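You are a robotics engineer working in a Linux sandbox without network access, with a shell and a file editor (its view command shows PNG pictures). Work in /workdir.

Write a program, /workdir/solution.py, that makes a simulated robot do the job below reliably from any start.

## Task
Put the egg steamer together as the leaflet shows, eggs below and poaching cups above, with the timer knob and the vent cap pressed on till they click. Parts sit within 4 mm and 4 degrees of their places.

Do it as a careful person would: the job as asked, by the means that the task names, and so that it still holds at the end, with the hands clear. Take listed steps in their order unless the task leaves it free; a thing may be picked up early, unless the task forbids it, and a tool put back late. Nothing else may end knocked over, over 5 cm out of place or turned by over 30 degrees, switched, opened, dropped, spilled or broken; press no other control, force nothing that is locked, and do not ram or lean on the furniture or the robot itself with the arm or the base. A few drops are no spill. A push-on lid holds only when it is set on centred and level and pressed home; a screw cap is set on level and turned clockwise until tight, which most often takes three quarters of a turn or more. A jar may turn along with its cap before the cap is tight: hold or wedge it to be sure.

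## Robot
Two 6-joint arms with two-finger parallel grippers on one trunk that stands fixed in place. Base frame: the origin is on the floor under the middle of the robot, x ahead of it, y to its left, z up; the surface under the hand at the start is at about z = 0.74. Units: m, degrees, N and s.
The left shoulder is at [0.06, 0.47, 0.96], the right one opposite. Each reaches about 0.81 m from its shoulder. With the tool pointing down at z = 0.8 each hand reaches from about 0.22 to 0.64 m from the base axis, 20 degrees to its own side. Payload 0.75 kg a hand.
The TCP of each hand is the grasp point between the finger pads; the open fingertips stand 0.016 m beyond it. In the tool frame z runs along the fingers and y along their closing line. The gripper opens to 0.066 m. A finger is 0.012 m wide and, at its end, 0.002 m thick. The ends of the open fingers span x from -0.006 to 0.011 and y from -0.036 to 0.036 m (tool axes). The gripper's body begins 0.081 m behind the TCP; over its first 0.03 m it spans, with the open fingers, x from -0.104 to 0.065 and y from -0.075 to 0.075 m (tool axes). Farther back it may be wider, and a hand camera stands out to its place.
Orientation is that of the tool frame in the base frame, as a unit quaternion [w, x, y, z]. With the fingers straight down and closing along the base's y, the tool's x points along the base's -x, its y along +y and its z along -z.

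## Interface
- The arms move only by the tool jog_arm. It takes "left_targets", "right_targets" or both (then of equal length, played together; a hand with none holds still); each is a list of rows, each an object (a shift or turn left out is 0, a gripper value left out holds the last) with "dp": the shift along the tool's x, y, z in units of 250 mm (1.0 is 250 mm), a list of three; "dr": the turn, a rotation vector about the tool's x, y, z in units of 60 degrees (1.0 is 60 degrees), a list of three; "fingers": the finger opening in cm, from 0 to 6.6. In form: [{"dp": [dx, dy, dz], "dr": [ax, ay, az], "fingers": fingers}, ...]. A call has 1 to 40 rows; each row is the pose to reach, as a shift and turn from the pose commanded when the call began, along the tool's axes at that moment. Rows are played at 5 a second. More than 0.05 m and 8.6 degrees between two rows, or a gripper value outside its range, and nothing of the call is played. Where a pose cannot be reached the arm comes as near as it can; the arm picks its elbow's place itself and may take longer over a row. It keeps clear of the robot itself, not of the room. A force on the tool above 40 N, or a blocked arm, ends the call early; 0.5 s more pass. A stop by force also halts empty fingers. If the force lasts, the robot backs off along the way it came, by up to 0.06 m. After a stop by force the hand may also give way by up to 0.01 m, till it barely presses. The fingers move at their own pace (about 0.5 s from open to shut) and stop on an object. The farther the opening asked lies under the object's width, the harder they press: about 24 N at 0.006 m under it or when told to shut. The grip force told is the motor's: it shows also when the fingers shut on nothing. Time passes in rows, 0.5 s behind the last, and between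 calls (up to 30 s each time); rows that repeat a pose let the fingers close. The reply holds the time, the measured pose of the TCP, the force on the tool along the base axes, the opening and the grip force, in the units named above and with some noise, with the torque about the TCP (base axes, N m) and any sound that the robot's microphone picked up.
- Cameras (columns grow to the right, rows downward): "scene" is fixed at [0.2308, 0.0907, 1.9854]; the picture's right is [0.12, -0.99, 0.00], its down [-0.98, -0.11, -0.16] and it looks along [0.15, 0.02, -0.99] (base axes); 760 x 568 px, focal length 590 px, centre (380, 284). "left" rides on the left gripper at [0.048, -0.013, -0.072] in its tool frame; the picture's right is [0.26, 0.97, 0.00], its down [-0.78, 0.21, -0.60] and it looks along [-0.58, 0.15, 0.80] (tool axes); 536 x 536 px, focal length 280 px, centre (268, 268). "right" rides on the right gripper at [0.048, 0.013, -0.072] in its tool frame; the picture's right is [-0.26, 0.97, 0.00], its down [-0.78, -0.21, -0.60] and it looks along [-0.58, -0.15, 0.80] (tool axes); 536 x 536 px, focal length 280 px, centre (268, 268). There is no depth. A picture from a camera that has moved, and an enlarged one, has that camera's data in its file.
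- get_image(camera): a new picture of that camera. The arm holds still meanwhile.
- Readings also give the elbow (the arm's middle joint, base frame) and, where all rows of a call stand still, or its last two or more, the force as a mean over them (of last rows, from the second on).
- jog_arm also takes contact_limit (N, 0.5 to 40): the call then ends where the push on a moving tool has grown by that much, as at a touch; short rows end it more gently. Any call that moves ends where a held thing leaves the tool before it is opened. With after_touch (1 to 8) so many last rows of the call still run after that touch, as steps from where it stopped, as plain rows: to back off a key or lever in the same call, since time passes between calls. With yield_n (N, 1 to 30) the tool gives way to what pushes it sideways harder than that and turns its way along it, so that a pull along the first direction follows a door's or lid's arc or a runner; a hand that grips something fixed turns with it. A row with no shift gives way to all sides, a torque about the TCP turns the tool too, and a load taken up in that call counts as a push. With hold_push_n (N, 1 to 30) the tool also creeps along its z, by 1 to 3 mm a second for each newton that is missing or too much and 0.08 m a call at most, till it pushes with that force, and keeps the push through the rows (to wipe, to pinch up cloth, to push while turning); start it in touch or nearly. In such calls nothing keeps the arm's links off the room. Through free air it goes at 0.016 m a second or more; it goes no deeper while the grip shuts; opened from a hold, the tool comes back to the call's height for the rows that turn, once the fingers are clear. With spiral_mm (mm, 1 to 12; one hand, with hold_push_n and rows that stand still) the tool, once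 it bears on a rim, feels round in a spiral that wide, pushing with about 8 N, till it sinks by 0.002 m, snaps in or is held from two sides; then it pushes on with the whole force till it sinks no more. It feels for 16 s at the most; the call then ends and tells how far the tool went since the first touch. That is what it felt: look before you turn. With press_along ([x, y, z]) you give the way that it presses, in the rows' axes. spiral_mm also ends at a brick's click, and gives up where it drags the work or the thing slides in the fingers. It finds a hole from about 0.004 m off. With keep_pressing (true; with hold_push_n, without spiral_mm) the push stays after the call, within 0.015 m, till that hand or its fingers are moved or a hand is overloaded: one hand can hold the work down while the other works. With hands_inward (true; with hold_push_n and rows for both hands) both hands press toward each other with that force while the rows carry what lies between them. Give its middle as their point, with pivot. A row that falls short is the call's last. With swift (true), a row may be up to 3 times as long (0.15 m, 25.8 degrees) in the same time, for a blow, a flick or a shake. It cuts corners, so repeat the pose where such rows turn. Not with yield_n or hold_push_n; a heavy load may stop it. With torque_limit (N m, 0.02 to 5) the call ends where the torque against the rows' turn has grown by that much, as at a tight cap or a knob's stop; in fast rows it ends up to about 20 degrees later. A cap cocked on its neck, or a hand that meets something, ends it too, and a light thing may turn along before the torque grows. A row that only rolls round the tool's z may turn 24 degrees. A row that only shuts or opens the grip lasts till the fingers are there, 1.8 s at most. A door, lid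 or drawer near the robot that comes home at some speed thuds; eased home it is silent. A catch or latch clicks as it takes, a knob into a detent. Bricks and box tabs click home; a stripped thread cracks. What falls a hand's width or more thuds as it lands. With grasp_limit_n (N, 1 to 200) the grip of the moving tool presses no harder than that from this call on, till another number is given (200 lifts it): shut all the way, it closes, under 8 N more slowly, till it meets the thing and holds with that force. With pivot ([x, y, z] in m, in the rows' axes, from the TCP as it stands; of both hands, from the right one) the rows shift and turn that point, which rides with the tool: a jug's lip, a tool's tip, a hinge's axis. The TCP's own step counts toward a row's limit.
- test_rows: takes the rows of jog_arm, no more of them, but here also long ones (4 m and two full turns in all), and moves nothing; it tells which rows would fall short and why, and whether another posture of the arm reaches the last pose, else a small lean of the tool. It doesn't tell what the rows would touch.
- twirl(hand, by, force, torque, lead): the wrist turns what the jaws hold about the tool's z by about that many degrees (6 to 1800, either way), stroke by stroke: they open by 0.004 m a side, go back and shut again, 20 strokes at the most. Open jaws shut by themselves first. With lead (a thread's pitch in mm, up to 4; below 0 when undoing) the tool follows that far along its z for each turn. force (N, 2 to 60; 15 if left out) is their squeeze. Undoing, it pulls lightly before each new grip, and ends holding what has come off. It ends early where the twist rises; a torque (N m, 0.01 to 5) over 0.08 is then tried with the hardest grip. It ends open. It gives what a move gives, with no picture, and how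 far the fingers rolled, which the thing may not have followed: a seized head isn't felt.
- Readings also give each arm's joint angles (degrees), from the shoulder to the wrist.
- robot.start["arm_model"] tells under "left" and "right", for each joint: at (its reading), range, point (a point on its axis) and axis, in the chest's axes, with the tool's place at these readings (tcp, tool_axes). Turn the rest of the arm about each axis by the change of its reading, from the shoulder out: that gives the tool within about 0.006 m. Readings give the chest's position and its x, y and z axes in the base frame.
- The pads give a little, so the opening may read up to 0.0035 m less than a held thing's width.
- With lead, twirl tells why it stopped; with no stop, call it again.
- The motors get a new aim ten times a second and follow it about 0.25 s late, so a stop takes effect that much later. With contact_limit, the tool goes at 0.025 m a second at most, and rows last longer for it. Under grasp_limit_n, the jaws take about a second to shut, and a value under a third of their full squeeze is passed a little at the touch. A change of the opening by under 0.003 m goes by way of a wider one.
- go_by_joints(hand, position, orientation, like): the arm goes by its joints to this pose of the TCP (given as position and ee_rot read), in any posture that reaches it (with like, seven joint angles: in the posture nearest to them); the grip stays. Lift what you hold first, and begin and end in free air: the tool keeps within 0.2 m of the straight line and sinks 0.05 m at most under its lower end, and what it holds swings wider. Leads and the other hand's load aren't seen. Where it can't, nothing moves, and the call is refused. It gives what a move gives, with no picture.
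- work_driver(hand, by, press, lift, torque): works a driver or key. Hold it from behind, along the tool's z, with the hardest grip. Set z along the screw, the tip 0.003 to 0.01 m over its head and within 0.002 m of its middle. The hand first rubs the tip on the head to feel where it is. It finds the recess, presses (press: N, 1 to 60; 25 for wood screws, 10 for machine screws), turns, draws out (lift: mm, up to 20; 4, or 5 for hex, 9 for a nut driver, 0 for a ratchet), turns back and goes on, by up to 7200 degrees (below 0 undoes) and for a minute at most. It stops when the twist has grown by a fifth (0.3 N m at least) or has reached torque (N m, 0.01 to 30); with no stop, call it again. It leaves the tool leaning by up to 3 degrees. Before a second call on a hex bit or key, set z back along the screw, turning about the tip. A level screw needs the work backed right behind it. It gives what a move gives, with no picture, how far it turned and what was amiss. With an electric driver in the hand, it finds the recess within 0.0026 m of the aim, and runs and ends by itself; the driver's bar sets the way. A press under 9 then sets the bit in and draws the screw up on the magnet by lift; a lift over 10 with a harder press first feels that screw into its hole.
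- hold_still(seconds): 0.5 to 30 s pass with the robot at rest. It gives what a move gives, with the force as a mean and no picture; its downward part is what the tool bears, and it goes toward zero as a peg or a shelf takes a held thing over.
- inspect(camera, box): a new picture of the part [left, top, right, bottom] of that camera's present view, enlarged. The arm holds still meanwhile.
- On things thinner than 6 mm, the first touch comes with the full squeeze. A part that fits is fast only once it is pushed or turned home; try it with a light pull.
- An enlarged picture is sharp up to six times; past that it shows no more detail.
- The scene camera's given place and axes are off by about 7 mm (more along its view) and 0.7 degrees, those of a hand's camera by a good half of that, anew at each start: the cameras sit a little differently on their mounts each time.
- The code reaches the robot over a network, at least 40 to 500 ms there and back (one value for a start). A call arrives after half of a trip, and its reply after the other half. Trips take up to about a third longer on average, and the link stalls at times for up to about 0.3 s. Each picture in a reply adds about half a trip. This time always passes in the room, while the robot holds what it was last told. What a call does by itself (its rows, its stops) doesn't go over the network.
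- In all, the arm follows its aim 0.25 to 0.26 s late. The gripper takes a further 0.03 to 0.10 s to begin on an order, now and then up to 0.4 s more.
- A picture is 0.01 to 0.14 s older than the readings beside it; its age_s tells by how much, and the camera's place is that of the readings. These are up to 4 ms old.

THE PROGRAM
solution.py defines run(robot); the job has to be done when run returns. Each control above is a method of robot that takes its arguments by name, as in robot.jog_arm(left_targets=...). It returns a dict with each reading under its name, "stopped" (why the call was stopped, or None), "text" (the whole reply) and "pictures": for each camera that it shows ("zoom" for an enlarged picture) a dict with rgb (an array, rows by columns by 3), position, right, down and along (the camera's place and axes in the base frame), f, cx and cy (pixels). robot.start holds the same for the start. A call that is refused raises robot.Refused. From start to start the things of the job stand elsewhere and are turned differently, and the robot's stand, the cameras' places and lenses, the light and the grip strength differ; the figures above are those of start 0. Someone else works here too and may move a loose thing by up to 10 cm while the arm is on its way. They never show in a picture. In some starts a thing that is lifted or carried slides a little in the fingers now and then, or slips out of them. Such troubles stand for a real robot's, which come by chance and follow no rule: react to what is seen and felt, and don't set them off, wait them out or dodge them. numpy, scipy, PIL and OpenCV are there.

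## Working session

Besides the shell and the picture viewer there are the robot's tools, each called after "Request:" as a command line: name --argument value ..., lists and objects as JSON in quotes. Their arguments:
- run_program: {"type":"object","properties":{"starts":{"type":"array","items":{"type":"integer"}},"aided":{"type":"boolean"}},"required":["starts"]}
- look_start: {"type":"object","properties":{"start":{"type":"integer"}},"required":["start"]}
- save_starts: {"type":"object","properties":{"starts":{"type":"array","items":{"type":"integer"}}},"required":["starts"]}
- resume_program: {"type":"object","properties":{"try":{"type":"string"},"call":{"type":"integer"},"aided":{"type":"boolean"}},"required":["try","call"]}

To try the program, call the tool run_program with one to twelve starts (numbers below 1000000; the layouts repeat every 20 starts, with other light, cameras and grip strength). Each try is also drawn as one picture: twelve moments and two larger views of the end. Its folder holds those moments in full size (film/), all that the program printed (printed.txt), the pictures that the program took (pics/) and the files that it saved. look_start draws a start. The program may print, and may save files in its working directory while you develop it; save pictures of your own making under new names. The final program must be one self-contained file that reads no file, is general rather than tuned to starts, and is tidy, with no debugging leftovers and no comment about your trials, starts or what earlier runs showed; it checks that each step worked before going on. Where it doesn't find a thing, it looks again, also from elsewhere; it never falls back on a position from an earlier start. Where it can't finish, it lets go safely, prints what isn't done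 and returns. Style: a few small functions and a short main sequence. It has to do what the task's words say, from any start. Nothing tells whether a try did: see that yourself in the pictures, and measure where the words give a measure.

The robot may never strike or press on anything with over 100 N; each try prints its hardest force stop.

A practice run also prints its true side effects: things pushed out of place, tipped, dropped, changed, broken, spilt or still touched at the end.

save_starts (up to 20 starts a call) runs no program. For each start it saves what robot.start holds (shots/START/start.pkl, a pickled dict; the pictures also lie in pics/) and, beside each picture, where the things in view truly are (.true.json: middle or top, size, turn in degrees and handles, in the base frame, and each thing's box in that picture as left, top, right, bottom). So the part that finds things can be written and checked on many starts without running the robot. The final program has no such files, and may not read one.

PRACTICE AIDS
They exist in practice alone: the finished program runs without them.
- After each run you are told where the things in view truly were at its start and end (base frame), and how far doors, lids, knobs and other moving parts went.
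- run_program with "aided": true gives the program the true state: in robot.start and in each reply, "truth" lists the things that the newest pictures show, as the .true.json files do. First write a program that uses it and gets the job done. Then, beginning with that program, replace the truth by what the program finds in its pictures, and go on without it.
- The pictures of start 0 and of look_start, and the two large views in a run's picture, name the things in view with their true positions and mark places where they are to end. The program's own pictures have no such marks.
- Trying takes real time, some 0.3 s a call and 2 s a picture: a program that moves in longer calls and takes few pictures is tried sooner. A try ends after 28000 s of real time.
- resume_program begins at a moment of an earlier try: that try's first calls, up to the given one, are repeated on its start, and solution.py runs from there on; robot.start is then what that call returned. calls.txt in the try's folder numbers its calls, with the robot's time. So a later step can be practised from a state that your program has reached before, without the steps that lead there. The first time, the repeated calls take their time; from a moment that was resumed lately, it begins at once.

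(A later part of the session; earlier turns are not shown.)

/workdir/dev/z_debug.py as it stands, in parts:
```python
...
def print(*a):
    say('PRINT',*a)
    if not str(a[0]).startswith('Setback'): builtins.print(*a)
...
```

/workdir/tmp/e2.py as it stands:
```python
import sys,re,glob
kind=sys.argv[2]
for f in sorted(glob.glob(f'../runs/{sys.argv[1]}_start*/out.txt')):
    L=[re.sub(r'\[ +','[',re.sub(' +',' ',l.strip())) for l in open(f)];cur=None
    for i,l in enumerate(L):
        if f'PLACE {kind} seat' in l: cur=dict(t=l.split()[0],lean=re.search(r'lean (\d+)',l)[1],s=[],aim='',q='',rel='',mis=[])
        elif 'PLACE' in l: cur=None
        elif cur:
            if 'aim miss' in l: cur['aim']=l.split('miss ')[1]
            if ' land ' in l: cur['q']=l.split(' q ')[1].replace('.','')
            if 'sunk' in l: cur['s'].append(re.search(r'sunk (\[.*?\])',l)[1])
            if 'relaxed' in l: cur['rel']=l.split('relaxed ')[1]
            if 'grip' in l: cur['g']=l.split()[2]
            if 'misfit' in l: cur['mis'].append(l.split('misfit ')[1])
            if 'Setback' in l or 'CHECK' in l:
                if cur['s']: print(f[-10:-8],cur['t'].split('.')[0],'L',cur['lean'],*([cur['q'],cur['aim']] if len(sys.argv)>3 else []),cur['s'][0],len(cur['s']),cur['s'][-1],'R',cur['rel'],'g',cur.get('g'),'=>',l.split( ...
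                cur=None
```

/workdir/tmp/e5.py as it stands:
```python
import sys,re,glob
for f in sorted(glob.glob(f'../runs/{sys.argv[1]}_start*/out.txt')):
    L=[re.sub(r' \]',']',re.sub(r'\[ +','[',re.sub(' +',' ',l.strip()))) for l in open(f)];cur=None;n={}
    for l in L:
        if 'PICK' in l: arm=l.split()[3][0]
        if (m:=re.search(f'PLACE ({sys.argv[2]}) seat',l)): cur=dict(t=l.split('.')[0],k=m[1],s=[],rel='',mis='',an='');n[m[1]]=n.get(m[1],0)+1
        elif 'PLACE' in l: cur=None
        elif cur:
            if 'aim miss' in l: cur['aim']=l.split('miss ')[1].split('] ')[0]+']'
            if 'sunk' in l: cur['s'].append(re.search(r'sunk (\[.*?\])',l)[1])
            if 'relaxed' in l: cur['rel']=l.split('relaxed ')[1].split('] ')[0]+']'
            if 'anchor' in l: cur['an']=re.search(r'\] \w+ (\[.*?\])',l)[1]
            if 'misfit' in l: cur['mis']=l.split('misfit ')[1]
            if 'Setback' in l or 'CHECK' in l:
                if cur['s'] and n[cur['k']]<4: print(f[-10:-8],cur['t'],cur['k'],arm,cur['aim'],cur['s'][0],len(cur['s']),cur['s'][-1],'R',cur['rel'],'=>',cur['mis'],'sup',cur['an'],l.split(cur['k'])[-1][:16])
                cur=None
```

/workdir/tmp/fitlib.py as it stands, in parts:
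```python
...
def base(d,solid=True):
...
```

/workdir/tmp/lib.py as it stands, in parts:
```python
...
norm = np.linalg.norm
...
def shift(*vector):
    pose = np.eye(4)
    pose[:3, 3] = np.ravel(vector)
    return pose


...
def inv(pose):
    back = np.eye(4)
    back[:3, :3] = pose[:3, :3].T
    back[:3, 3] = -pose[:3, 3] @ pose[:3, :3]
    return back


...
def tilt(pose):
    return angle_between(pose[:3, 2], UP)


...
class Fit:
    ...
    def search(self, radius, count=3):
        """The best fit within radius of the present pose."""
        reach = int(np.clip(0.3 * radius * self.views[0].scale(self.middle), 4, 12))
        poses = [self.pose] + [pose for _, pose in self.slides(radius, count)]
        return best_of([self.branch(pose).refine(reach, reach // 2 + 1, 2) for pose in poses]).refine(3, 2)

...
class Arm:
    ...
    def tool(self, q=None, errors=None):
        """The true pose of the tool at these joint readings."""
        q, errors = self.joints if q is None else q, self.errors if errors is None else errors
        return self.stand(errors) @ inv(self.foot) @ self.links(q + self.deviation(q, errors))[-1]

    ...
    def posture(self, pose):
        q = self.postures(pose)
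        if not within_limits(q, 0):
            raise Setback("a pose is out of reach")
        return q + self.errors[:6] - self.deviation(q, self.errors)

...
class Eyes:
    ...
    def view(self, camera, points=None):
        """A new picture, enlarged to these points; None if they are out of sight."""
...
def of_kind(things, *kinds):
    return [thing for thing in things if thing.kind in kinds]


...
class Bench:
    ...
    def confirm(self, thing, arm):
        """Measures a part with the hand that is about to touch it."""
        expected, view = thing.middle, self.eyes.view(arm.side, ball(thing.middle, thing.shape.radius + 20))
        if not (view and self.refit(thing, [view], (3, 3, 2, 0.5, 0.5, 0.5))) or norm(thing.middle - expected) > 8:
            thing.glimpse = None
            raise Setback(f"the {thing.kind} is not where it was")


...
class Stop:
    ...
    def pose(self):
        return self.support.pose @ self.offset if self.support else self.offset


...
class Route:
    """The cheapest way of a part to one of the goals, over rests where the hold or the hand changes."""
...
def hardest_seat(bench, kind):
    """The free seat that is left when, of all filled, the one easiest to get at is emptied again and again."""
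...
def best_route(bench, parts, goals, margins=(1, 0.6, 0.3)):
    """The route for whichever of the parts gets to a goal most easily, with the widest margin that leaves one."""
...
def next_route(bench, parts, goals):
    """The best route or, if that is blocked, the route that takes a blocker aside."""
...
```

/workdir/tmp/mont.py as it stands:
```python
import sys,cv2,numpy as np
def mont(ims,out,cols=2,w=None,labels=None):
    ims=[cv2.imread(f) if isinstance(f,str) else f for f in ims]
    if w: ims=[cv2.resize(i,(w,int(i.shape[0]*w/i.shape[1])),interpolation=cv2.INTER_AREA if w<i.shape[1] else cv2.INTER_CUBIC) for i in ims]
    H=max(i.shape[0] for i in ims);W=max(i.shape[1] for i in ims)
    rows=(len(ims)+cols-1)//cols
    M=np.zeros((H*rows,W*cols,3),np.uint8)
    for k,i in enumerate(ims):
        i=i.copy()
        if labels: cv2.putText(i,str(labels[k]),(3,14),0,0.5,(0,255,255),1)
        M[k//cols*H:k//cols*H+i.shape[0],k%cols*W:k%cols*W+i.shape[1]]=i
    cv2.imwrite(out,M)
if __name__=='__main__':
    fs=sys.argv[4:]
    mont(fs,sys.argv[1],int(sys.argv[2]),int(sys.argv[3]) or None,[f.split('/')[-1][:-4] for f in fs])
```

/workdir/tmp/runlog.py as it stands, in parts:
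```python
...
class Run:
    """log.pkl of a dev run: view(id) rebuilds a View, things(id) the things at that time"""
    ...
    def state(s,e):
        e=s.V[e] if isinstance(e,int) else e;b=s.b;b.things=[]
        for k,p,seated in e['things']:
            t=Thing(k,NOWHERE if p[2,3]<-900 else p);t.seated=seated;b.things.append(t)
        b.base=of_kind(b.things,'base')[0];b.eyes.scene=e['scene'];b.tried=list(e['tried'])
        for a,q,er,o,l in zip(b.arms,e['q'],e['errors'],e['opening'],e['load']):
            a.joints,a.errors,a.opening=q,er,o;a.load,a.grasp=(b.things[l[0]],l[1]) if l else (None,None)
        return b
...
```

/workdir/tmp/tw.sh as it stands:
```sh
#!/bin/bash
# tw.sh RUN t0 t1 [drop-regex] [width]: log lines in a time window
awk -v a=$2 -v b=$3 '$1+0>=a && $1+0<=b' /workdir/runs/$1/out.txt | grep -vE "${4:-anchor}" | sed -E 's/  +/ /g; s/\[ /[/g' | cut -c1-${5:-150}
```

```bash
cd /workdir; python tmp/mont.py tmp/a.png 1 1440 runs/019_start22/d115* runs/019_start22/d116*; tmp/tw.sh 019_start22 1420 1700 'anchor|identify|refit egg True 0.[5-9]|misfit' 150
```

```text
1427.7 land 1 miss [-0.6 -0.5 0.8] q [-60. 48. 67. 14. 61. -68.]
1429.1 sunk [-0.9 -0.6 -0.2] F [-0.1, -1.0, 2.1]
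1430.5 grip 0 ->40.0 17.1
1432.4 PLACE egg seat [540. 73. 786.] tilt 0 lean 15 call 775
1437.5 aim miss [0.7 -0.6 20.8] [-0.4 -0.2 0. ]
1447.7 land 4 miss [0.3 0.1 1.2] q [-37. 58. 41. -4. 70. 17.]
1447.7 aim miss [0.5 0.3 9.2] [0.6 -0.3 -0. ]
1451.2 sunk [-0.3 0.5 -1.4] F [-0.2, 1.3, 1.6]
1452.2 relaxed [0.3 -0.4 6.1] [0.7 0.1 -0.3]
1452.2 PRINT Setback: the egg does not go in
1452.2 withdraw from [540.3 72.4 824.3] F [-8.6, 6.1, -0.4]
1454.9 PLACE egg seat [540. 72. 786.] tilt 0 lean 14 call 790
1457.1 aim miss [-1.5 0. 20.9] [-0.4 0.2 -0. ]
1467.3 land 4 miss [-0.2 -0.1 1.2] q [-36. 62. 34. -9. 76. 37.]
1467.3 aim miss [-0.3 -0.7 9. ] [-0.8 0.5 -0. ]
1475.7 land 3 miss [-0.3 0. -0.8] q [-36. 63. 32. -8. 77. 36.]
1475.7 aim miss [-0.6 0.4 7.4] [0.5 0.6 0. ]
1479.1 sunk [0.9 -0. 1.8] F [0.4, -0.6, 0.9]
1480.2 sunk [0.8 -0.2 1.6] F [-0.3, -1.0, 1.8]
1481.2 sunk [1. -0.3 1.4] F [0.8, 0.1, 4.5]
1482.2 relaxed [2.4 -1.1 9.2] [0.2 0.2 -0.2]
1482.2 PRINT Setback: the egg does not go in
1482.2 withdraw from [542.8 71.5 827.2] F [-9.7, 6.4, -0.8]
1484.9 PLACE egg seat [540. 72. 786.] tilt 0 lean 13 call 813
1487.5 aim miss [-2.8 2. 18.8] [1. -0.1 -0. ]
1499.7 land 5 miss [-0.3 0.3 -0.4] q [-38. 59. 40. -3. 70. 7.]
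1499.7 aim miss [-0.3 0.3 8. ] [0.4 0.4 -0. ]
1503.0 sunk [0.2 0.3 1. ] F [0.9, -1.0, 1.7]
1504.0 sunk [0.2 0.2 0.5] F [0.3, -0.8, 1.5]
1505.0 relaxed [1.8 -1. 4.7] [0.1 0.1 0.1]
1505.0 PRINT Setback: the egg does not go in
1505.0 withdraw from [542. 71.6 822.9] F [4.8, -3.6, -0.5]
1507.6 PLACE egg rest [367. 134. 752.] tilt 0 lean 14 call 830
1513.8 aim miss [-1.6 0.8 17. ] [-0.5 0.8 0. ]
1518.9 land 2 miss [-0.1 0. -0. ] q [-46. 29. 106. 2. 34. -4.]
1518.9 aim miss [-0.2 0.3 6.1] [0.5 0.4 0. ]
1521.2 sunk [-0.4 0.4 -0. ] F [1.1, 0.0, 1.2]
1522.2 sunk [-0.1 0.1 0.5] F [0.1, 0.6, 1.7]
1523.3 relaxed [-0.1 0.2 -0.1] [0.3 0.6 -0.2]
1524.5 grip 60 ->59.9 0.0
1533.4 CHECK egg True [0.9 1.8]
1533.4 PICK egg left [367. 134. 780.] tilt 2 lean 17 call 853 cpu 362
1551.1 land 1 miss [-0. -0. 0.6] q [-52. 42. 80. 13. 72. 41.]
1552.5 sunk [0. -0.3 -0.2] F [0.1, 0.2, 1.0]
1554.1 grip 0 ->39.4 17.1
1555.9 PLACE egg seat [540. 73. 786.] tilt 0 lean 15 call 859
1568.1 aim miss [-2.1 1.1 19.4] [-0.6 1.6 -0. ]
1582.7 land 6 miss [0.3 -0.4 0.2] q [-37. 56. 46. -3. 66. -163.]
1582.7 aim miss [0.4 -0.3 8. ] [0.2 -0.1 0. ]
1586.2 sunk [0.8 -0.4 0.8] F [0.5, -1.2, 1.3]
1587.2 sunk [0.9 -0.6 1.2] F [-0.4, -0.5, 2.1]
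1588.3 sunk [0.6 -0.3 -0.3] F [0.7, -2.3, 3.7]
1589.3 relaxed [0.9 -0.5 3.3] [0.2 0. -0. ]
1589.3 PRINT Setback: the egg does not go in
1589.3 withdraw from [538.8 75.2 821.1] F [-7.6, 5.3, -0.2]
1591.9 PLACE egg seat [540. 72. 786.] tilt 0 lean 15 call 879
1594.6 aim miss [-2.6 3.3 17.2] [0.8 0.3 -0. ]
1602.9 land 3 miss [-0. -0.2 -0.1] q [-35. 60. 38. -11. 73. -133.]
1602.9 aim miss [-0.1 -0.3 7.6] [-0.1 0.3 -0. ]
1606.5 sunk [-0. 0.4 0.1] F [-0.1, -0.9, 1.4]
1607.5 sunk [0.2 -0. 0.5] F [1.7, -0.7, 2.1]
1608.6 relaxed [0.4 -0.1 3.5] [-0.1 0.4 -0.2]
1608.6 PRINT Setback: the egg does not go in
1608.6 withdraw from [540.5 76. 821.3] F [-8.0, 5.0, -1.1]
1611.2 PLACE egg seat [541. 72. 786.] tilt 0 lean 15 call 894
1613.9 aim miss [-1.6 0.5 20. ] [-0.1 -0. 0. ]
1620.1 land 2 miss [-0.1 -0.1 0.4] q [-37. 56. 46. -4. 66. -162.]
1620.1 aim miss [0. 0.4 8.2] [0.3 0.5 0. ]
1623.7 sunk [0.5 1. -0.4] F [1.2, -1.3, 2.0]
1624.7 sunk [0.6 0.6 1. ] F [-0.7, -0.4, 1.8]
1625.7 sunk [0.5 0.5 0.2] F [-0.2, 0.1, 1.9]
1626.7 relaxed [0.2 0.9 1.2] [0.3 0.9 0.1]
1628.0 grip 57 ->57.5 0.1
1637.9 CHECK egg True [1.4 1.7 3. ]
1637.9 PICK egg right [485. -4. 814.] tilt 4 lean 17 call 915 cpu 381
1654.1 land 1 miss [0.1 -0.5 -0.1] q [49. 57. 43. -5. 62. 11.]
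1655.3 sunk [0. -0.6 -0. ] F [1.4, -0.3, 1.9]
1656.9 grip 0 ->38.9 17.4
1658.8 PRINT Setback: there is no way to move the egg
1658.8 withdraw from [482.2 -5.4 835.2] F [0.1, 0.4, -2.9]
1663.1 PRINT Setback: there is no way to move the egg
1663.1 withdraw from [482. -6.4 874.7] F [3.8, 4.0, -0.7]
1667.6 PRINT Setback: there is no way to move the egg
1667.6 withdraw from [481.2 -7.1 916.9] F [-4.8, -5.2, -1.8]
1672.1 PRINT Setback: there is no way to move the egg
1672.1 withdraw from [470.6 -18.9 946.4] F [0.1, -0.5, -1.5]
1678.8 PRINT Setback: there is no way to move the egg
1678.8 withdraw from [458.5 -31.9 984.6] F [-4.4, -4.6, -2.8]
1685.8 PRINT Setback: there is no way to move the egg
1685.8 withdraw from [447.4 -44.6 1029.3] F [-1.9, -2.3, -2.8]
1692.5 PRINT Stopping: the egg cannot be set down
1692.5 withdraw from [389.8 528.8 1069.4] F [0.4, -0.8, 0.4]
1696.4 TEXT 936 jog_arm ["stopped in row 1 (right hand): the force on the tool changed by as much as was asked; the commanded pose now lies on the row
1697.4 TEXT 937 jog_arm ['heard: thud'] None
1697.4 grip 50.9 ->51.0 0.0
1697.4 withdraw from [434.2 -59.9 1056.9] F [-1.4, -2.0, -2.6]
```

View /workdir/tmp/a.png

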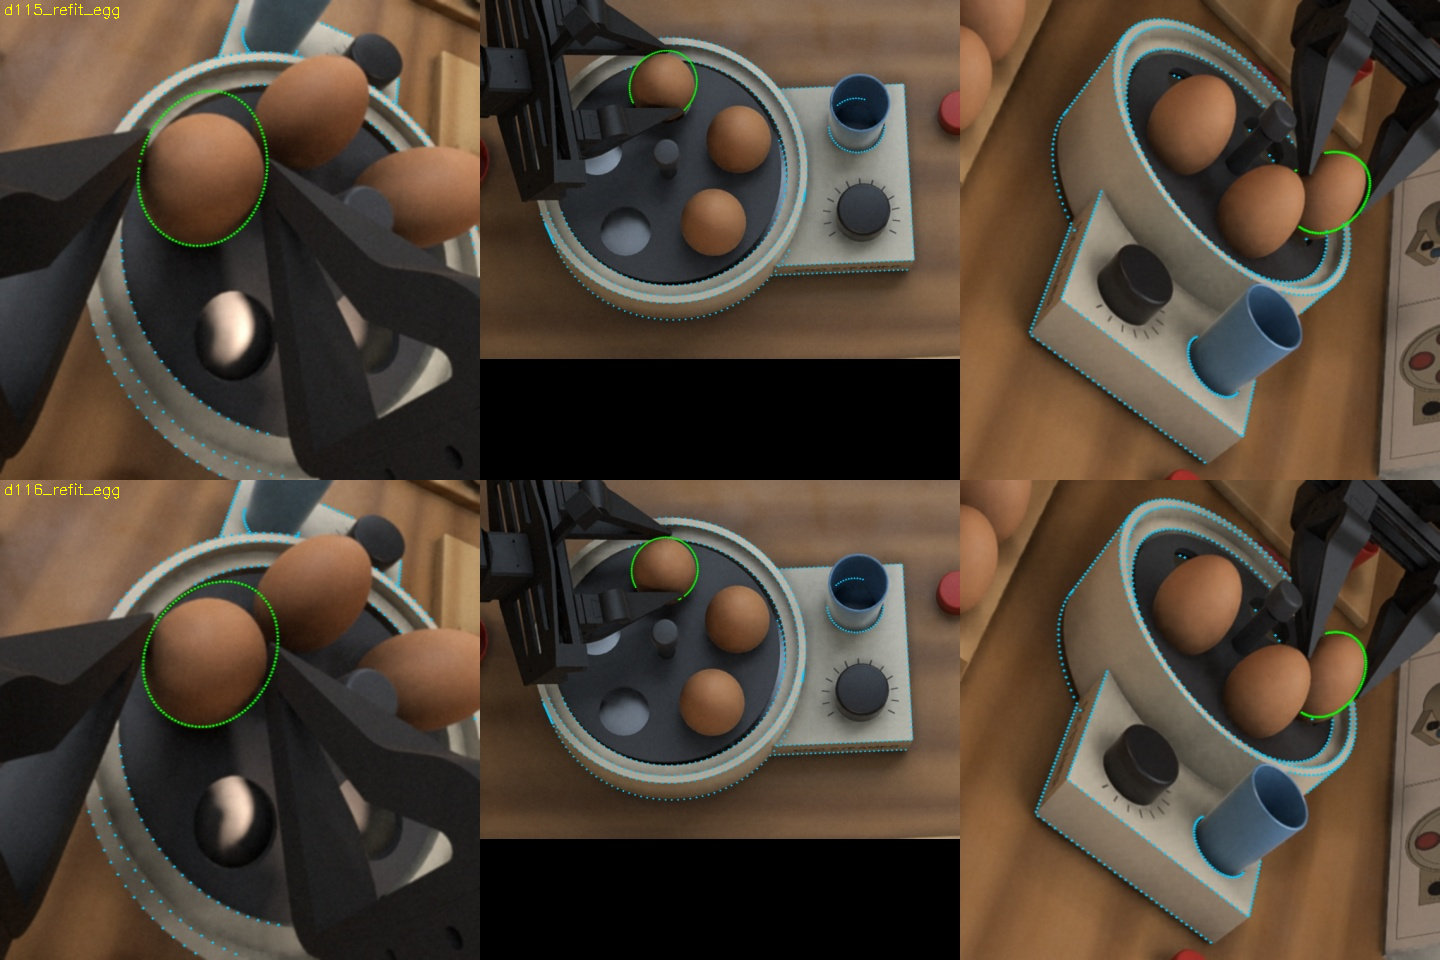

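```bash
cd /workdir/tmp; cat > g1.py <<'E'
from runlog import *
R=Run('019_start22');e=R.picks[-1];b=R.state(e)
ids=[i for i,v in R.V.items() if v['t']>1630];print(ids,[R.V[i]['t'] for i in ids])
for t in b.things: print(t.kind,t.middle,round(tilt(t.pose)),t.seated)
thing=min(of_kind(b.things,'egg'),key=lambda t:norm(t.middle-[485,-4,814]))
loose=[t for t in of_kind(b.things,'egg') if not t.seated]
seat=hardest_seat(b,'egg');r=next_route(b,loose,[seat]);print(r.cost,r.margin,len(r.legs),r.thing.middle,seat.pose[:3,3])
arm=r.legs[0].arm;arm.joints=arm.posture(r.legs[0].first);arm.load=r.thing;arm.grasp=inv(arm.tool())@r.thing.pose
print(r.thing.pose, np.linalg.det(r.thing.pose[:3,:3]),np.linalg.det(seat.pose[:3,:3]),np.linalg.det(b.base.pose[:3,:3]))
r2=best_route(b,[r.thing],r.goals,[r.margin/3]);print(r2.cost)
E
python g1.py; grep -A3 "^1637.9 PICK" ../runs/019_start22/out.txt | cut -c1-200
```

```text
[425, 426, 427, 428, 429, 430] [1637.9, 1637.9, 1637.9, 1637.9, 1650.9, 1709.7]
trunk [0. 0. 0.] 0 False
base [525.   24.1 790. ] 0 False
leaflet [703.8 164.3 745. ] 0 False
tray [366.8  67.5 755. ] 0 False
board [ 448.6 -366.7  750. ] 0 False
board [460.1 364.  750. ] 0 False
tier [ 350.6 -367.1  767.2] 0 False
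rack [524.9  25.5 799.9] 0 True
lid [ 552.  -412.9  794.3] 0 False
ring [552.7 452.7 779.9] 0 False
beaker [ 559.7 -103.1  793. ] 0 True
cup [322.9 248.3 765. ] 1 False
cup [547.7 170.9 755.2] 1 False
cup [298.4  44.  765.1] 0 False
cup [606.  299.3 765.6] 1 False
cap [ 572.1 -178.1  747.6] 2 False
knob [ 494.8 -103.9  783.7] 1 True
egg [484.9  -4.1 814. ] 4 False
egg [367.2 -65.9 779.5] 5 False
egg [540.3 -22.1 814.3] 0 True
egg [574.6  25.4 814.1] 1 True
egg [540.6  72.6 814.2] 2 True
11.503401688023233 1 1 [484.9  -4.1 814. ] [484.5  -4.  786.3]
[[  1.   -0.    0.1 483.4]
 [ -0.    1.    0.   -5.1]
 [ -0.1  -0.    1.  786. ]
 [  0.    0.    0.    1. ]] 0.9999999999999999 1.0000000000000302 1.0000000000000013
8.658258750491607
1637.9 PICK egg right [485.  -4. 814.] tilt 4 lean 17 call 915 cpu 381
1650.9   refit egg True 0.83 [83.] moved [-0.4  0.9  0.7 -0.5  0.4  0. ]  [429] d155
1654.1   land 1 miss [ 0.1 -0.5 -0.1] q [49. 57. 43. -5. 62. 11.]
1655.3   sunk [ 0.  -0.6 -0. ] F [1.4, -0.3, 1.9]
```

```bash
cd /workdir/tmp; cat >> g1.py <<'E'
arm.load=None
first=r.legs[0].first;planned=r.thing.pose;k=b.things.index(r.thing)
b=R.state(429);thing=b.things[k];b.eyes.view=lambda *a:R.view(429)
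b.confirm(thing,arm);b.tried.append(first);tool=thing.pose@inv(planned)@first
arm.joints=arm.posture(tool);print(arm.joints);arm.load=thing;arm.grasp=inv(arm.tool())@thing.pose
arm.joints=arm.posture(shift(0,0,22)@tool);thing.pose=arm.tool()@arm.grasp
print(len(b.tried),[a.load for a in b.arms])
goals=[hardest_seat(b,'egg')]
r3=Route(b,thing,goals,[],1/3);print(r3.cost,r3.legs and r3.legs[0].last)
E
NOCAT=1 python g1.py | tail -8; sed -n '/^91[5-9]\|^92[0-3]/p' ../runs/019_start22/calls.txt | cut -c1-200; head -3 ../runs/019_start22/calls.txt | cut -c1-200; ls ../runs/019_start22 | grep -v '^d[0-9]'
```

```text
 [  0.    0.    0.    1. ]] 0.9999999999999999 1.0000000000000302 1.0000000000000013
8.658258750491607
[49.4 57.7 43.4 -4.7 61.1 11.5]
30 [None, <lib.Thing object at 0x7f2156623150>]
9.382982696469796 [[ -0.3  -1.    0.1 484.5]
 [ -0.9   0.3   0.3  -4.3]
 [ -0.4   0.   -0.9 819.7]
 [  0.    0.    0.    1. ]]
915 1638.8 s inspect
916 1650.9 s jog_arm
917 1651.0 s inspect
918 1654.1 s jog_arm
919 1655.3 s jog_arm
920 1656.9 s jog_arm
921 1658.8 s jog_arm
922 1662.3 s jog_arm
923 1663.1 s go_by_joints
1 0.9 s go_by_joints
2 1.7 s go_by_joints
3 6.3 s jog_arm
calls.txt
film
film.png
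log.pkl
out.txt
pics
printed.txt
solution.py
```

```bash
cd /workdir/tmp; cat ../dev/[a-w]_*.py ../dev/z_debug.py | diff - ../runs/019_start22/solution.py; cat >> g1.py <<'E'
print(R.V[429]['load'],R.V[430]['load'])
b=R.state(430);t=b.things[k];print(t.pose.tolist(),np.linalg.det(t.pose[:3,:3]))
print([ (round(np.linalg.det(x.pose[:3,:3]),6)) for x in b.things])
print(np.isnan(np.array(b.tried)).any())
rng=np.random.default_rng(0)
for i in range(12):
    b=R.state(429);thing=b.things[k];b.eyes.view=lambda *a:R.view(429)
    b.confirm(thing,arm);b.tried.append(first);tool=thing.pose@inv(planned)@first
    arm.joints=arm.posture(tool)+rng.normal(0,.2,6);arm.load=thing;arm.grasp=inv(arm.tool())@thing.pose
    arm.joints=arm.posture(shift(0,0,22)@tool);thing.pose=arm.tool()@arm.grasp
    r3=Route(b,thing,goals,[],1/3);print(r3.cost,len(r3.legs),end='; ')
E
NOCAT=1 python g1.py | tail -5
```

```text
[None, None] [None, None]
[[0.9967859276049891, -0.021559752829324003, 0.0771556322415865, 434.11820608002694], [0.014959149256764507, 0.9962578337942297, 0.08512668475362095, -59.96842057170714], [-0.07870221332449502, -0.08369889880737381, 0.9933783045528322, 1044.0833996077934], [0.0, 0.0, 0.0, 1.0]] 0.9999999999999996
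[np.float64(1.0), np.float64(1.0), np.float64(1.0), np.float64(1.0), np.float64(1.0), np.float64(1.0), np.float64(1.0), np.float64(1.0), np.float64(1.0), np.float64(1.0), np.float64(1.0), np.float64(1.0), np.float64(1.0), np.float64(1.0), np.float64(1.0), np.float64(1.0), np.float64(1.0), np.float64(1.0), np.float64(1.0), np.float64(1.0), np.float64(1.0), np.float64(1.0)]
False
9.662884396188987 1; 9.934315296745979 1; 8.930130025619484 1; 11.63722797059244 1; 8.836616720875622 1; 9.761996912163974 1; 9.979922600621848 1; 12.004646984907406 1; 15.092417976848163 1; 11.092195216605855 1; 9.907947070805596 1; 17.168298359754267 1; 
```

```bash
cd /workdir; for n in 20 24 26 28 34; do echo == $n; grep TRUE runs/019_start$n/out.txt | sed -E 's/ +/ /g; s/\[ /[/; s/^[0-9. ]*TRUE//' | tr '\n' ';' | sed -E 's/ yaw [-0-9]*//g' | cut -c1-900; echo; done; grep -h "left the tool\|thud" runs/01[89]_start*/out.txt | cut -c1-170; cat tmp/e1.py
```

```text
== 20
 base [35.5 0. -2. ] tilt 0; rack [-0.6 0.5 40.1] tilt 0; egg [45.1 20.7 45.5] tilt 1; egg [-6.1 50.2 45.5] tilt 0; egg [-26.6 -43.4 46.5] tilt 2; egg [32.1 -37.3 45.5] tilt 2; egg [-50.5 11. 45.5] tilt 2; ring [-0.6 0.5 58. ] tilt 0; tier [-0.6 0.5 111. ] tilt 0; cup [-0.1 50.6 122. ] tilt 0; cup [-50.8 2. 122. ] tilt 0; cup [0.8 -48.5 122. ] tilt 0; cup [49.5 1. 122. ] tilt 0; lid [0.4 0.6 121.5] tilt 0; beaker [128.4 33.6 22. ] tilt 0; cap [0.4 0.6 207. ] tilt 0;

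== 24
 base [35.5 0. -2. ] tilt 0; rack [-0.6 -1.7 40.1] tilt 0; egg [-31. -41.7 45.5] tilt 1; egg [47.9 12.6 45.5] tilt 1; egg [28. -42.8 45.5] tilt 0; egg [1.2 48.2 45.5] tilt 1; egg [-48. 14.9 45.5] tilt 0; ring [0.5 -0.8 58. ] tilt 0; tier [0.5 -0.8 111. ] tilt 0; cup [0.2 48.3 122. ] tilt 0; cup [-48.6 -0.1 122. ] tilt 0; cup [-0.3 -50.8 122. ] tilt 0; cup [49.5 -1.5 122. ] tilt 0; lid [-0.6 -1.7 121.5] tilt 0; beaker [127.8 34.8 22. ] tilt 0; cap [-0.6 -1.7 207. ] tilt 0;

== 26
 base [35.5 -0. -2. ] tilt 0; rack [1.4 -0.6 40.1] tilt 0; egg [5.8 48.2 45.5] tilt 2; egg [28.4 -43.6 45.5] tilt 2; egg [-30.4 -39.5 45.5] tilt 1; egg [-44.5 17.6 45.5] tilt 3; egg [50.2 10. 45.5] tilt 1; ring [1.2 -2.6 58. ] tilt 0; tier [0.1 -4.5 111. ] tilt 0; cup [1.6 -54.8 122. ] tilt 0; cup [49.3 -4. 122. ] tilt 0; cup [-1.4 45.7 122. ] tilt 0; cup [-48.1 -6.2 122. ] tilt 0; lid [-1. -6.5 121.5] tilt 0; beaker [128.1 33.6 22. ] tilt 0; cap [-0. -6.5 208. ] tilt 0;

== 28
 base [35.5 0. -2. ] tilt 0; rack [0.5 -1. 40.1] tilt 0; egg [1.5 49. 45.5] tilt 1; egg [28.5 -42. 45.5] tilt 1; egg [-30.5 -40. 46.5] tilt 0; egg [47.5 14. 46.5] tilt 4; ring [0.5 -2. 58. ] tilt 0; tier [1.5 -3. 111. ] tilt 0; cup [52.5 -2. 122. ] tilt 0; cup [1.5 -52. 122. ] tilt 0; cup [-47.5 -2. 122. ] tilt 0; cup [3.5 48. 122. ] tilt 0; lid [0.5 -1. 121.5] tilt 0; beaker [127.5 35. 22. ] tilt 0; cap [0.5 -1. 207. ] tilt 0;

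== 34
 base [35.5 0. -2. ] tilt 0; rack [-0.6 0.9 40.1] tilt 0; egg [-0.7 50.1 45.5] tilt 1; egg [29.2 -39.4 46.5] tilt 1; egg [-29.3 -39.6 45.5] tilt 1; egg [47.2 16. 45.5] tilt 1; egg [-48.1 15.6 45.5] tilt 1; ring [-0.4 -0.1 58. ] tilt 0; tier [2.5 0.6 111. ] tilt 0; cup [-47.7 0.3 122. ] tilt 0; cup [51. -0.5 122. ] tilt 0; cup [2.1 -50.8 122. ] tilt 0; cup [2.4 49.8 122. ] tilt 0; lid [2.5 0.6 121.5] tilt 0; beaker [128.3 33.7 22. ] tilt 0; cap [2.5 0.6 207. ] tilt 0;

 768.3    TEXT 450 jog_arm ['heard: thud', 'stopped in row 10 (right hand): the held thing left the tool; the commanded pose is now the measured one'] stopped in row 10 (
 768.3 PRINT Setback: stopped in row 10 (right hand): the held thing left the tool; the commanded pose is now the measured one
1950.5    TEXT 1089 jog_arm ['stopped in row 9 (right hand): the held thing left the tool; the commanded pose is now the measured one'] stopped in row 9 (right hand): the
1950.5 PRINT Setback: stopped in row 9 (right hand): the held thing left the tool; the commanded pose is now the measured one
 560.7    TEXT 312 jog_arm ['stopped in row 9 (left hand): the held thing left the tool; the commanded pose is now the measured one'] stopped in row 9 (left hand): the he
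 560.7 PRINT Setback: stopped in row 9 (left hand): the held thing left the tool; the commanded pose is now the measured one
 338.6    TEXT 168 jog_arm ['heard: thud, thud'] None
1697.4    TEXT 937 jog_arm ['heard: thud'] None
 281.9    TEXT 145 jog_arm ['heard: thud', 'stopped in row 30 (right hand): the held thing left the tool; the commanded pose is now the measured one'] stopped in row 30 (
 281.9 PRINT Setback: stopped in row 30 (right hand): the held thing left the tool; the commanded pose is now the measured one
from runlog import *
for name in sys.argv[1:]:
    R=Run(name);H={}
    for e in R.V.values():
        if e['camera']!='scene' or not e['truth']: continue
        for t in e['truth']:
            if t['name']=='brown egg' and abs(t['centre'][2]-.8143)<.0016:
                key=next((k for k in H if norm(np.array(k)-t['centre'][:2])<.012),tuple(t['centre'][:2]));h=H.setdefault(key,[])
                if not h or h[-1][1]!=t.get('tilt'): h.append((round(e['t']),t.get('tilt')))
                last=e['t']
    print(name,round(last))
    for k,h in H.items(): print('  ',k,' '.join('%d:%s'%x for x in h))
```

```bash
cd /workdir/tmp; NOCAT=1 python e5.py 019 'ring|tier|lid|cap' | cut -c1-200 | grep -v "^26.*cap"; for n in 20 24 28 34; do NOCAT=1 python e1.py 019_start$n | tail -5 | cut -c1-250; done
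```

```text
20 1805 ring l [-0.1 -0.2 11.2] [0.3 -0.3 0.3] 2 [0.4 -0.5 0.7] R [0.9 -0.2 1.9] => [-0.2 0.7 1.] tilt 0.2 sup [0. 0. 0.]  True [1.2]
20 1912 tier l [0.1 0.2 12.8] [0.5 0.3 0.2] 2 [1.6 -0.1 0.3] R [1.3 -0.3 3.2] => [0.6 0.9 0.] tilt 0.1 sup [-0.3 0.6 -0.]  True [1.5]
20 2427 lid l [0.1 -0. 12.1] [1.6 -0.3 0.1] 2 [1.7 -0.4 0.6] R [1.9 -1.1 7.9] =>  sup [0. 1.2 -179.9]  does not go in
20 2486 lid l [0. 0.4 11.7] [1.6 -0.1 -1.7] 1 [1.6 -0.1 -1.7] R [2.3 -0.2 7.2] =>  sup [-0.2 0.8 -179.8]  does not go in
20 2685 cap l [-0.1 0.1 12.4] [0.4 -0.5 -0.5] 3 [1.4 -0.7 1.1] R [0.4 -0.5 2.3] => [0.1 0.2 1.4] tilt 0.8 sup [0.8 0.3 -0.]  True [1.7]
24 1182 ring l [-0.3 -0.7 11.1] [-0.4 -0.2 -0.2] 4 [0.6 -0.2 0.7] R [1.3 -1.3 7.2] =>  sup [0. 0. 0.]  does not go in
24 1227 ring l [0. -0. 12.1] [0.9 -0.6 0.4] 3 [1.5 -1. 0.7] R [2.1 -2. 8.5] =>  sup [0. 0. 0.]  does not go in
24 1250 ring l [-0.4 -0.2 11.6] [-0.1 -0.3 0.3] 2 [0.3 -0.2 0.6] R [-0.1 -0.8 4.2] => [0.2 -1.2 1.4] tilt 0.7 sup [0. 0. 0.]  True [1.7]
24 1291 tier r [0.4 0.3 10.8] [0.7 2. -2.3] 1 [0.7 2. -2.3] R [0.8 2.3 6.5] =>  sup [1.1 -0.6 0.]  does not go in
24 1369 tier r [-0.1 -0.4 13.2] [0.2 0.1 1.3] 2 [0.3 0.3 0.6] R [0. 0.2 7.7] =>  sup [1.1 -0.6 0.]  does not go in
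24 1398 tier r [0.4 0.6 11.9] [0.7 1.2 1.7] 2 [1.1 1.3 0.7] R [1.4 1.6 7.4] =>  sup [1.2 -0.6 0.]  does not go in
24 1838 lid r [0.4 0.6 11.6] [0.5 1. -1.2] 2 [0.7 1.1 0.6] R [0.7 1.2 6.7] =>  sup [-0. 0.5 0.]  does not go in
24 1877 lid r [-0.2 0.4 11.] [0.7 1.1 -1.5] 1 [0.7 1.1 -1.5] R [-0.2 1.3 3.8] => [-2.3 -1. -0.3] tilt 1.2 sup [1.5 -1.8 -0.]  True [1.9]
24 1950 cap r [-0.4 0.2 12.7] [0.1 0.6 1.1] 3 [1.3 1.9 1.3] R [1.1 1.9 1.1] => [-0. 0.4 1.4] tilt 0.1 sup [-1.2 -0. -0.]  True [1.9]
26 1943 ring r [0.3 -0.1 11.7] [0.9 0.5 1.1] 2 [0.8 0.2 0.2] R [0.6 0.2 2.4] => [-0.1 -0.3 1.4] tilt 0.7 sup [0. 0. 0.]  True [1.5]
26 2000 tier r [0.1 -0.1 10.6] [0.7 0.6 1.6] 2 [0.8 0.6 0.4] R [1. 0.8 3.4] => [-0.4 0.7 -0.2] tilt 0.1 sup [0.1 -2.4 0.]  True [1.7]
26 2320 lid r [0.2 0.2 11.6] [-0.2 0.7 -0.2] 2 [0.3 0.9 0.6] R [0.4 0.2 3.7] => [1. -0.8 -0.1] tilt 1.3 sup [3.7 0.6 0.6]  False [3.9]
26 2387 lid r [0.1 0.7 11.6] [2.1 1.2 2.] 2 [2.5 1.6 3.4] R [2.3 1. 6.7] =>  sup [3.6 0.6 0.7]  does not go in
26 2433 lid r [-0.2 0.4 9.8] [0.5 1.5 0.7] 3 [1.2 2.7 0.1] R [2.4 2.2 8.5] =>  sup [0.8 -1.6 1.2]  does not go in
28 1784 ring l [0.6 -0.1 10.3] [1.3 -0.5 1.2] 2 [1.1 -0.4 0.4] R [1. -0.1 4.6] =>  sup [0. 0. 0.]  does not go in
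28 1811 ring l [0.1 0. 10.9] [0.3 0.6 0.] 2 [0.6 0.6 0.3] R [-0.6 1.5 2.1] => [-1.1 -0.9 0.5] tilt 0.2 sup [0. 0. 0.]  True [1.4]
28 1897 tier r [-0. 0. 11.1] [-0.2 0.2 -1.1] 4 [0.1 0.5 0.5] R [0.2 1. 6.5] =>  sup [-0.1 -0.7 -0.]  does not go in
28 1921 tier r [0. -0.3 9.7] [-0.5 0.4 1.1] 4 [-0.4 1.1 0.6] R [-0.7 2. 7.1] =>  sup [1.2 -1.6 0.]  does not go in
28 2518 lid r [-0.1 -0.3 11.1] [0.4 1.2 0.1] 3 [0.5 2. 0.3] R [0.7 1.8 4.1] => [2.2 0.5 -0.1] tilt 1.2 sup [1.5 -3.4 179.7]  True [2.8]
28 2568 cap l [-0.4 -0.1 11.7] [-0.3 -0.1 0.1] 3 [1.1 -0.9 1.9] R [0.7 -0.8 1.6] => [0.2 0.2 1.3] tilt 0.4 sup [0.6 -1.3 -0.]  True [1.8]
34 1173 ring r [-0.3 0.4 11.1] [-0. 1.1 0.6] 4 [0.3 1.3 1.2] R [0.2 0.7 3.1] => [0.5 0.4 1.3] tilt 0.7 sup [0. 0. 0.]  True [1.4]
34 1242 tier r [0.2 0.5 12.4] [0.1 1.4 -0.5] 2 [0.2 1.3 0.1] R [1. 2. 5.8] =>  sup [1.5 0.6 -0.]  does not go in
34 1267 tier r [-0.1 -0. 11.1] [-0.3 0.2 -0.3] 2 [-0.6 0.1 0.3] R [-0.4 0.8 4.2] => [1.2 0.9 -0.] tilt 0.0 sup [0.9 0. -0.]  True [2.2]
34 1639 lid r [0.2 0.3 11.8] [0.6 0.8 -0.1] 3 [1.5 1.2 0.7] R [0.4 0.7 2.8] => [-0. 1.4 -0.2] tilt 1.1 sup [2.3 0.7 -0.2]  True [2.4]
34 1685 cap r [0.2 0.4 12.7] [0.6 0.5 -0.1] 3 [1.2 1.4 1.5] R [0.5 1. 1.4] => [-0.3 -0.4 1.3] tilt 0.4 sup [3.7 0.5 -0.]  False [3.5]
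34 1735 cap r [0.5 0.3 12.7] [0.9 0.5 -0.3] 3 [1.8 1.2 1.6] R [1.2 1.5 4.] => [0.2 -0.5 1.3] tilt 0.4 sup [3.4 -0.6 0.]  False [3.9]
34 1795 cap r [0.1 -0.1 11.4] [0.7 0. -0.1] 3 [1.4 0.8 1.3] R [1. 0.7 1.1] => [-0.3 -0. 1.3] tilt 0.5 sup [3.8 -0.3 0.]  True [3.7]
   (0.672, 0.152) 784:11 910:0 1173:3 1253:4 1339:0
   (0.637, 0.104) 978:3 1064:11 1140:2 1405:1
   (0.637, 0.2) 1528:2
   (0.584, 0.121) 1650:2
   (0.582, 0.18) 1784:2
   (0.62, -0.02) 594:1
   (0.584, 0.028) 668:1 862:0
   (0.586, -0.067) 802:0 1880:1
   (0.529, 0.009) 862:1
   (0.53, -0.049) 930:2 1107:8 1159:0
   (0.629, 0.082) 514:12 626:1
   (0.595, 0.033) 746:0 935:1 1141:2 1627:3 2547:4
   (0.539, 0.051) 1005:9 1075:7 1173:10 1350:1
   (0.595, 0.128) 1417:1 1627:2
   (0.538, 0.111) 1552:9 1627:7 1695:10 1762:0
   (0.633, -0.111) 641:1
   (0.582, -0.08) 711:5 829:1
   (0.62, -0.168) 887:1
   (0.538, -0.12) 954:1
   (0.562, -0.174) 1061:7 1110:1
```

```bash
cd /workdir; cat > tmp/e9.py <<'E'
import sys,re,glob
for f in sorted(glob.glob(f'/workdir/runs/{sys.argv[1]}_start*/out.txt')):
    last={};s=f[-10:-8]+':'
    for l in open(f):
        m=re.search(r'anchor base (\[.*?\]) (rack|tier) \[(.*?)\]',l)
        if m:
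            x,y,a=map(float,m[3].split());step={'rack':72,'tier':90}[m[2]];a=(a+step/2)%step-step/2
            if m[2] not in last or abs(a-last[m[2]])>.7: s+=' %s%s:%.1f'%(m[2][0],l.split('.')[0].strip(),a);last[m[2]]=a
        if 'TRUE rack' in l or 'TRUE tier' in l: s+=' T'+l.split('yaw')[1].strip()
    print(s)
E
python tmp/e9.py 019;python tmp/e9.py 018; python tmp/e9.py 020; cd tmp; NOCAT=1 python e2.py 019 egg | grep "^20\|^26" | cut -c1-150
```

```text
20: r632:-0.2 r749:1.9 r759:2.9 r1101:3.7 r1173:4.9 r1405:5.8 t1993:0.1 T5 T90
21: T143 T0
22: r461:-0.1 r590:0.7 r1164:-0.1 r1457:0.6 T-71 T0
24: r538:0.0 r550:-1.2 r930:-1.9 r958:-1.1 r1106:-1.9 r1158:-1.2 t1607:0.1 T-73 T90
26: r543:-0.1 r1163:-1.0 r1471:-2.1 r1581:-2.9 r1687:-3.9 r1802:-4.8 t2082:-0.2 t2337:0.7 T140 T272
28: r484:-0.2 r543:0.6 r568:1.6 r820:2.5 r954:1.8 r972:0.8 r1117:-0.1 r1172:-0.9 r1529:-1.6 t2095:-0.4 T143 T0
34: r615:0.0 r887:0.9 t1322:0.2 T-72 T-90
36: T119 T-44
22: r419:0.0 t1194:-0.1 T-72 T180
24: r418:-0.3 r719:-1.2 t931:-0.3 t1023:0.9 T-73 T181
25: r414:-0.2 r490:0.9 t1283:-0.1 t1800:0.7 T1 T181
27: r409:0.0 t1177:0.0 T-72 T-90
23: r324:-0.1 r367:2.3 r403:3.8 r427:7.0 r494:8.2 r533:7.3 r618:8.4 r717:4.8 r755:4.0 r786:2.6 r861:0.9 r980:2.1
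25: r312:-0.2 r386:-1.0 r506:-1.8 r555:3.4 r593:4.4 r668:3.6 r685:5.1 r703:3.2 r768:1.1 r870:1.9 r894:0.4 r914:-0.4
27: r292:-0.1 r397:-2.5 r454:-3.3 r487:-10.3 r503:-11.4 r521:-12.2 r614:-13.7 r628:-15.0 r708:-17.0 r782:-18.1
29: r306:-0.2 r327:-0.9 r466:-4.9 r528:-8.1 r589:-8.9 r638:-8.1 r721:-8.9 r793:-10.2 r921:-9.1
31: r354:-0.3 r373:-1.0 r415:0.2 r512:3.3 r601:4.0 r670:4.7 r678:5.7 r710:5.0 r740:6.2 r778:7.4 r835:6.6 r927:5.8 r950:4.4
37: r300:0.2 r325:1.0 r404:-1.7 r554:-2.6 r573:-4.9 r684:-5.9 r925:-7.1
20 620 L 30 [1.9 -0.1 5.4] 2 [1.4 -0.1 0.1] R [3.8 -1.4 13.5] [0.5 0.4 -0.1] g None =>  does not go in
20 743 L 29 [-0.2 0.4 -0.6] 2 [-0.1 0.2 0.6] R [0. -0.2 2.7] [-0.3 0.3 -0.1] g 60 =>  False [16.9]
20 874 L 42 [0.4 0.4 0.8] 2 [0.5 0.4 -0. ] R [0.1 0.1 1.4] [0.1 0.6 0.1] g 60 =>  True [1.8]
20 936 L 48 [-0.2 -0.2 0.8] 2 [0.5 -0.1 0.3] R [0.5 -0.1 -0.2] [0.1 0.2 -0.1] g 51 =>  False [4.7 1.2]
20 1009 L 51 [-0.4 -0.3 -0. ] 3 [0.8 -1. 2.1] R [0.6 -0.6 1.5] [0.2 -0.5 -0.1] g 51 =>  False [15.5 1.8]
20 1098 L 51 [0.5 0.6 0.3] 3 [0.8 0.5 0.1] R [0.8 0.5 -0.4] [0.2 0.4 -0.2] g 51 =>  False [4.1 1.6]
20 1169 L 27 [1.5 0.2 3.8] 2 [1.7 -0.1 -0.7] R [5.5 -2.6 19.4] [-0.2 0.1 -0.2] g None =>  does not go in
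20 1224 L 26 [0.7 -0.3 1.5] 3 [0.8 -0.1 -0.6] R [2.3 -1.8 9.3] [-0.1 -0.2 -0.3] g None =>  does not go in
20 1299 L 29 [0.2 0.7 -0.2] 2 [-0.1 0.7 -0.2] R [-0.2 0.7 0.3] [-0.2 0.9 -0.1] g 60 =>  True [1.8]
20 1365 L 54 [0.2 0.5 0.2] 3 [0.4 0.6 0.1] R [0.5 0.7 -0.4] [-0.2 0.7 -0.2] g 51 =>  True [1.4 1.4]
20 1483 L 18 [0.3 0.3 1.1] 2 [0.6 0.3 0.1] R [0.3 0.9 0.7] [-0. -0.1 -0. ] g 57 =>  True [1.5 1.5 1.8]
20 1604 L 15 [0.4 -0.1 0.5] 3 [0.3 -0.1 -0.5] R [-0.1 0. 1. ] [-0.4 -0.4 -0. ] g 60 =>  True [1.4 1.3 2.1 1.8]
20 1737 L 42 [0.4 -0.1 -0.9] 4 [1.1 0.3 0.8] R [0.7 0.6 0.2] [0.8 0.9 0.1] g 51 =>  True [2.2 1.1 1.2 1.5 1.5]
26 536 L 42 [-0.6 0.5 0.2] 3 [-0.7 0.8 -0.3] R [-0.5 0.9 -0.8] [-0.1 0.4 0.1] g 60 =>  True [2.]
26 632 L 60 [0.4 0.2 1.1] 2 [0.5 -0. 0.4] R [0.5 0.1 -0.4] [0.2 0.1 0.2] g 48 =>  False [3.4 1.4]
26 712 L 39 [0.6 1.3 -0.3] 2 [0.4 1.1 -0.3] R [0.4 0.9 0.3] [-0.5 1.3 -0.2] g 51 =>  True [2.3 1.3]
26 828 L 42 [-0.3 0.5 -0.1] 2 [-0.3 0.6 0.4] R [-0.8 -0. -0.4] [-0.2 0.5 -0.2] g 54 =>  True [1.4 1.8 1.3]
26 901 L 63 [-0.3 0.2 -1.2] 4 [0.2 0.4 0.8] R [0. 0.5 0. ] [-0.2 0.3 -0. ] g 57 =>  False [1.8 1.9 1.1 3.6]
26 973 L 24 [0.1 0.6 1. ] 2 [-0.1 0.5 0.2] R [-0.8 -0.2 -0.7] [-0.4 0.6 0. ] g 54 =>  True [2.4 2.5 2.3 2.6]
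26 1119 L 15 [0.3 0.8 0.6] 4 [0.5 1. 0.1] R [1.7 1.6 2.7] [-0.2 -0.3 0.1] g 54 =>  False [2.5 19.4 1.4 1.2 4.1
26 1198 L 27 [0.4 0.1 -0.6] 2 [-0.5 0.6 -0.5] R [-0.7 0.7 0.1] [-0.2 0.3 -0.1] g 51 =>  True [2.4 1.8 1.6 3.4]
26 1271 L 12 [-0.5 -0. 0.6] 2 [-0.1 0. 0.8] R [0.6 0.4 4.5] [0.1 -0.3 -0.1] g None =>  does not go in
26 1317 L 10 [-0.2 0.1 -1. ] 2 [-0.4 0.3 0.6] R [-0.1 0.1 1.9] [-0.5 0.1 -0. ] g 48 =>  False [2.5 15.4 2. 1.9 3.2]
26 1399 L 27 [0.1 0.9 -0.1] 3 [0.3 1.2 0.3] R [-0.1 0.7 0.4] [-0.6 0.9 -0.1] g 48 =>  False [2.6 11.7 1.6 1.5 4.4
26 1469 L 30 [-0.5 0.2 -1.2] 2 [-0.6 0.5 0.5] R [-1.2 0.9 0.2] [-0.4 -0.1 0.2] g 51 =>  False [2.3 2. 2.1 5.9]
26 1612 L 33 [-0.2 0.4 -1.2] 2 [-0.1 0.8 0.5] R [-1.4 0.8 -0.9] [0.1 0.5 0. ] g 48 =>  False [2.5 9.1 2.2 2.2]
26 1678 L 39 [-0.9 0.1 -0.6] 2 [-1. 0.1 0.3] R [-1.7 0.1 -0.7] [-0.2 0.5 -0.1] g 48 =>  True [2.5 2.4 2.6 2.5]
26 1746 L 12 [-0.1 1. 0.7] 3 [0.2 1.2 0.1] R [1.1 2.4 1.2] [0.3 -0.1 0.1] g 51 =>  False [3.3 3.4 1.5 1.2 13.5
26 1833 L 30 [-1.1 0.2 -0.5] 3 [-0.4 0.4 0.5] R [-0.5 -0.1 -0.6] [-0.9 0.4 -0.2] g 48 =>  True [3. 2.5 1.7 1.6 1.9]
```

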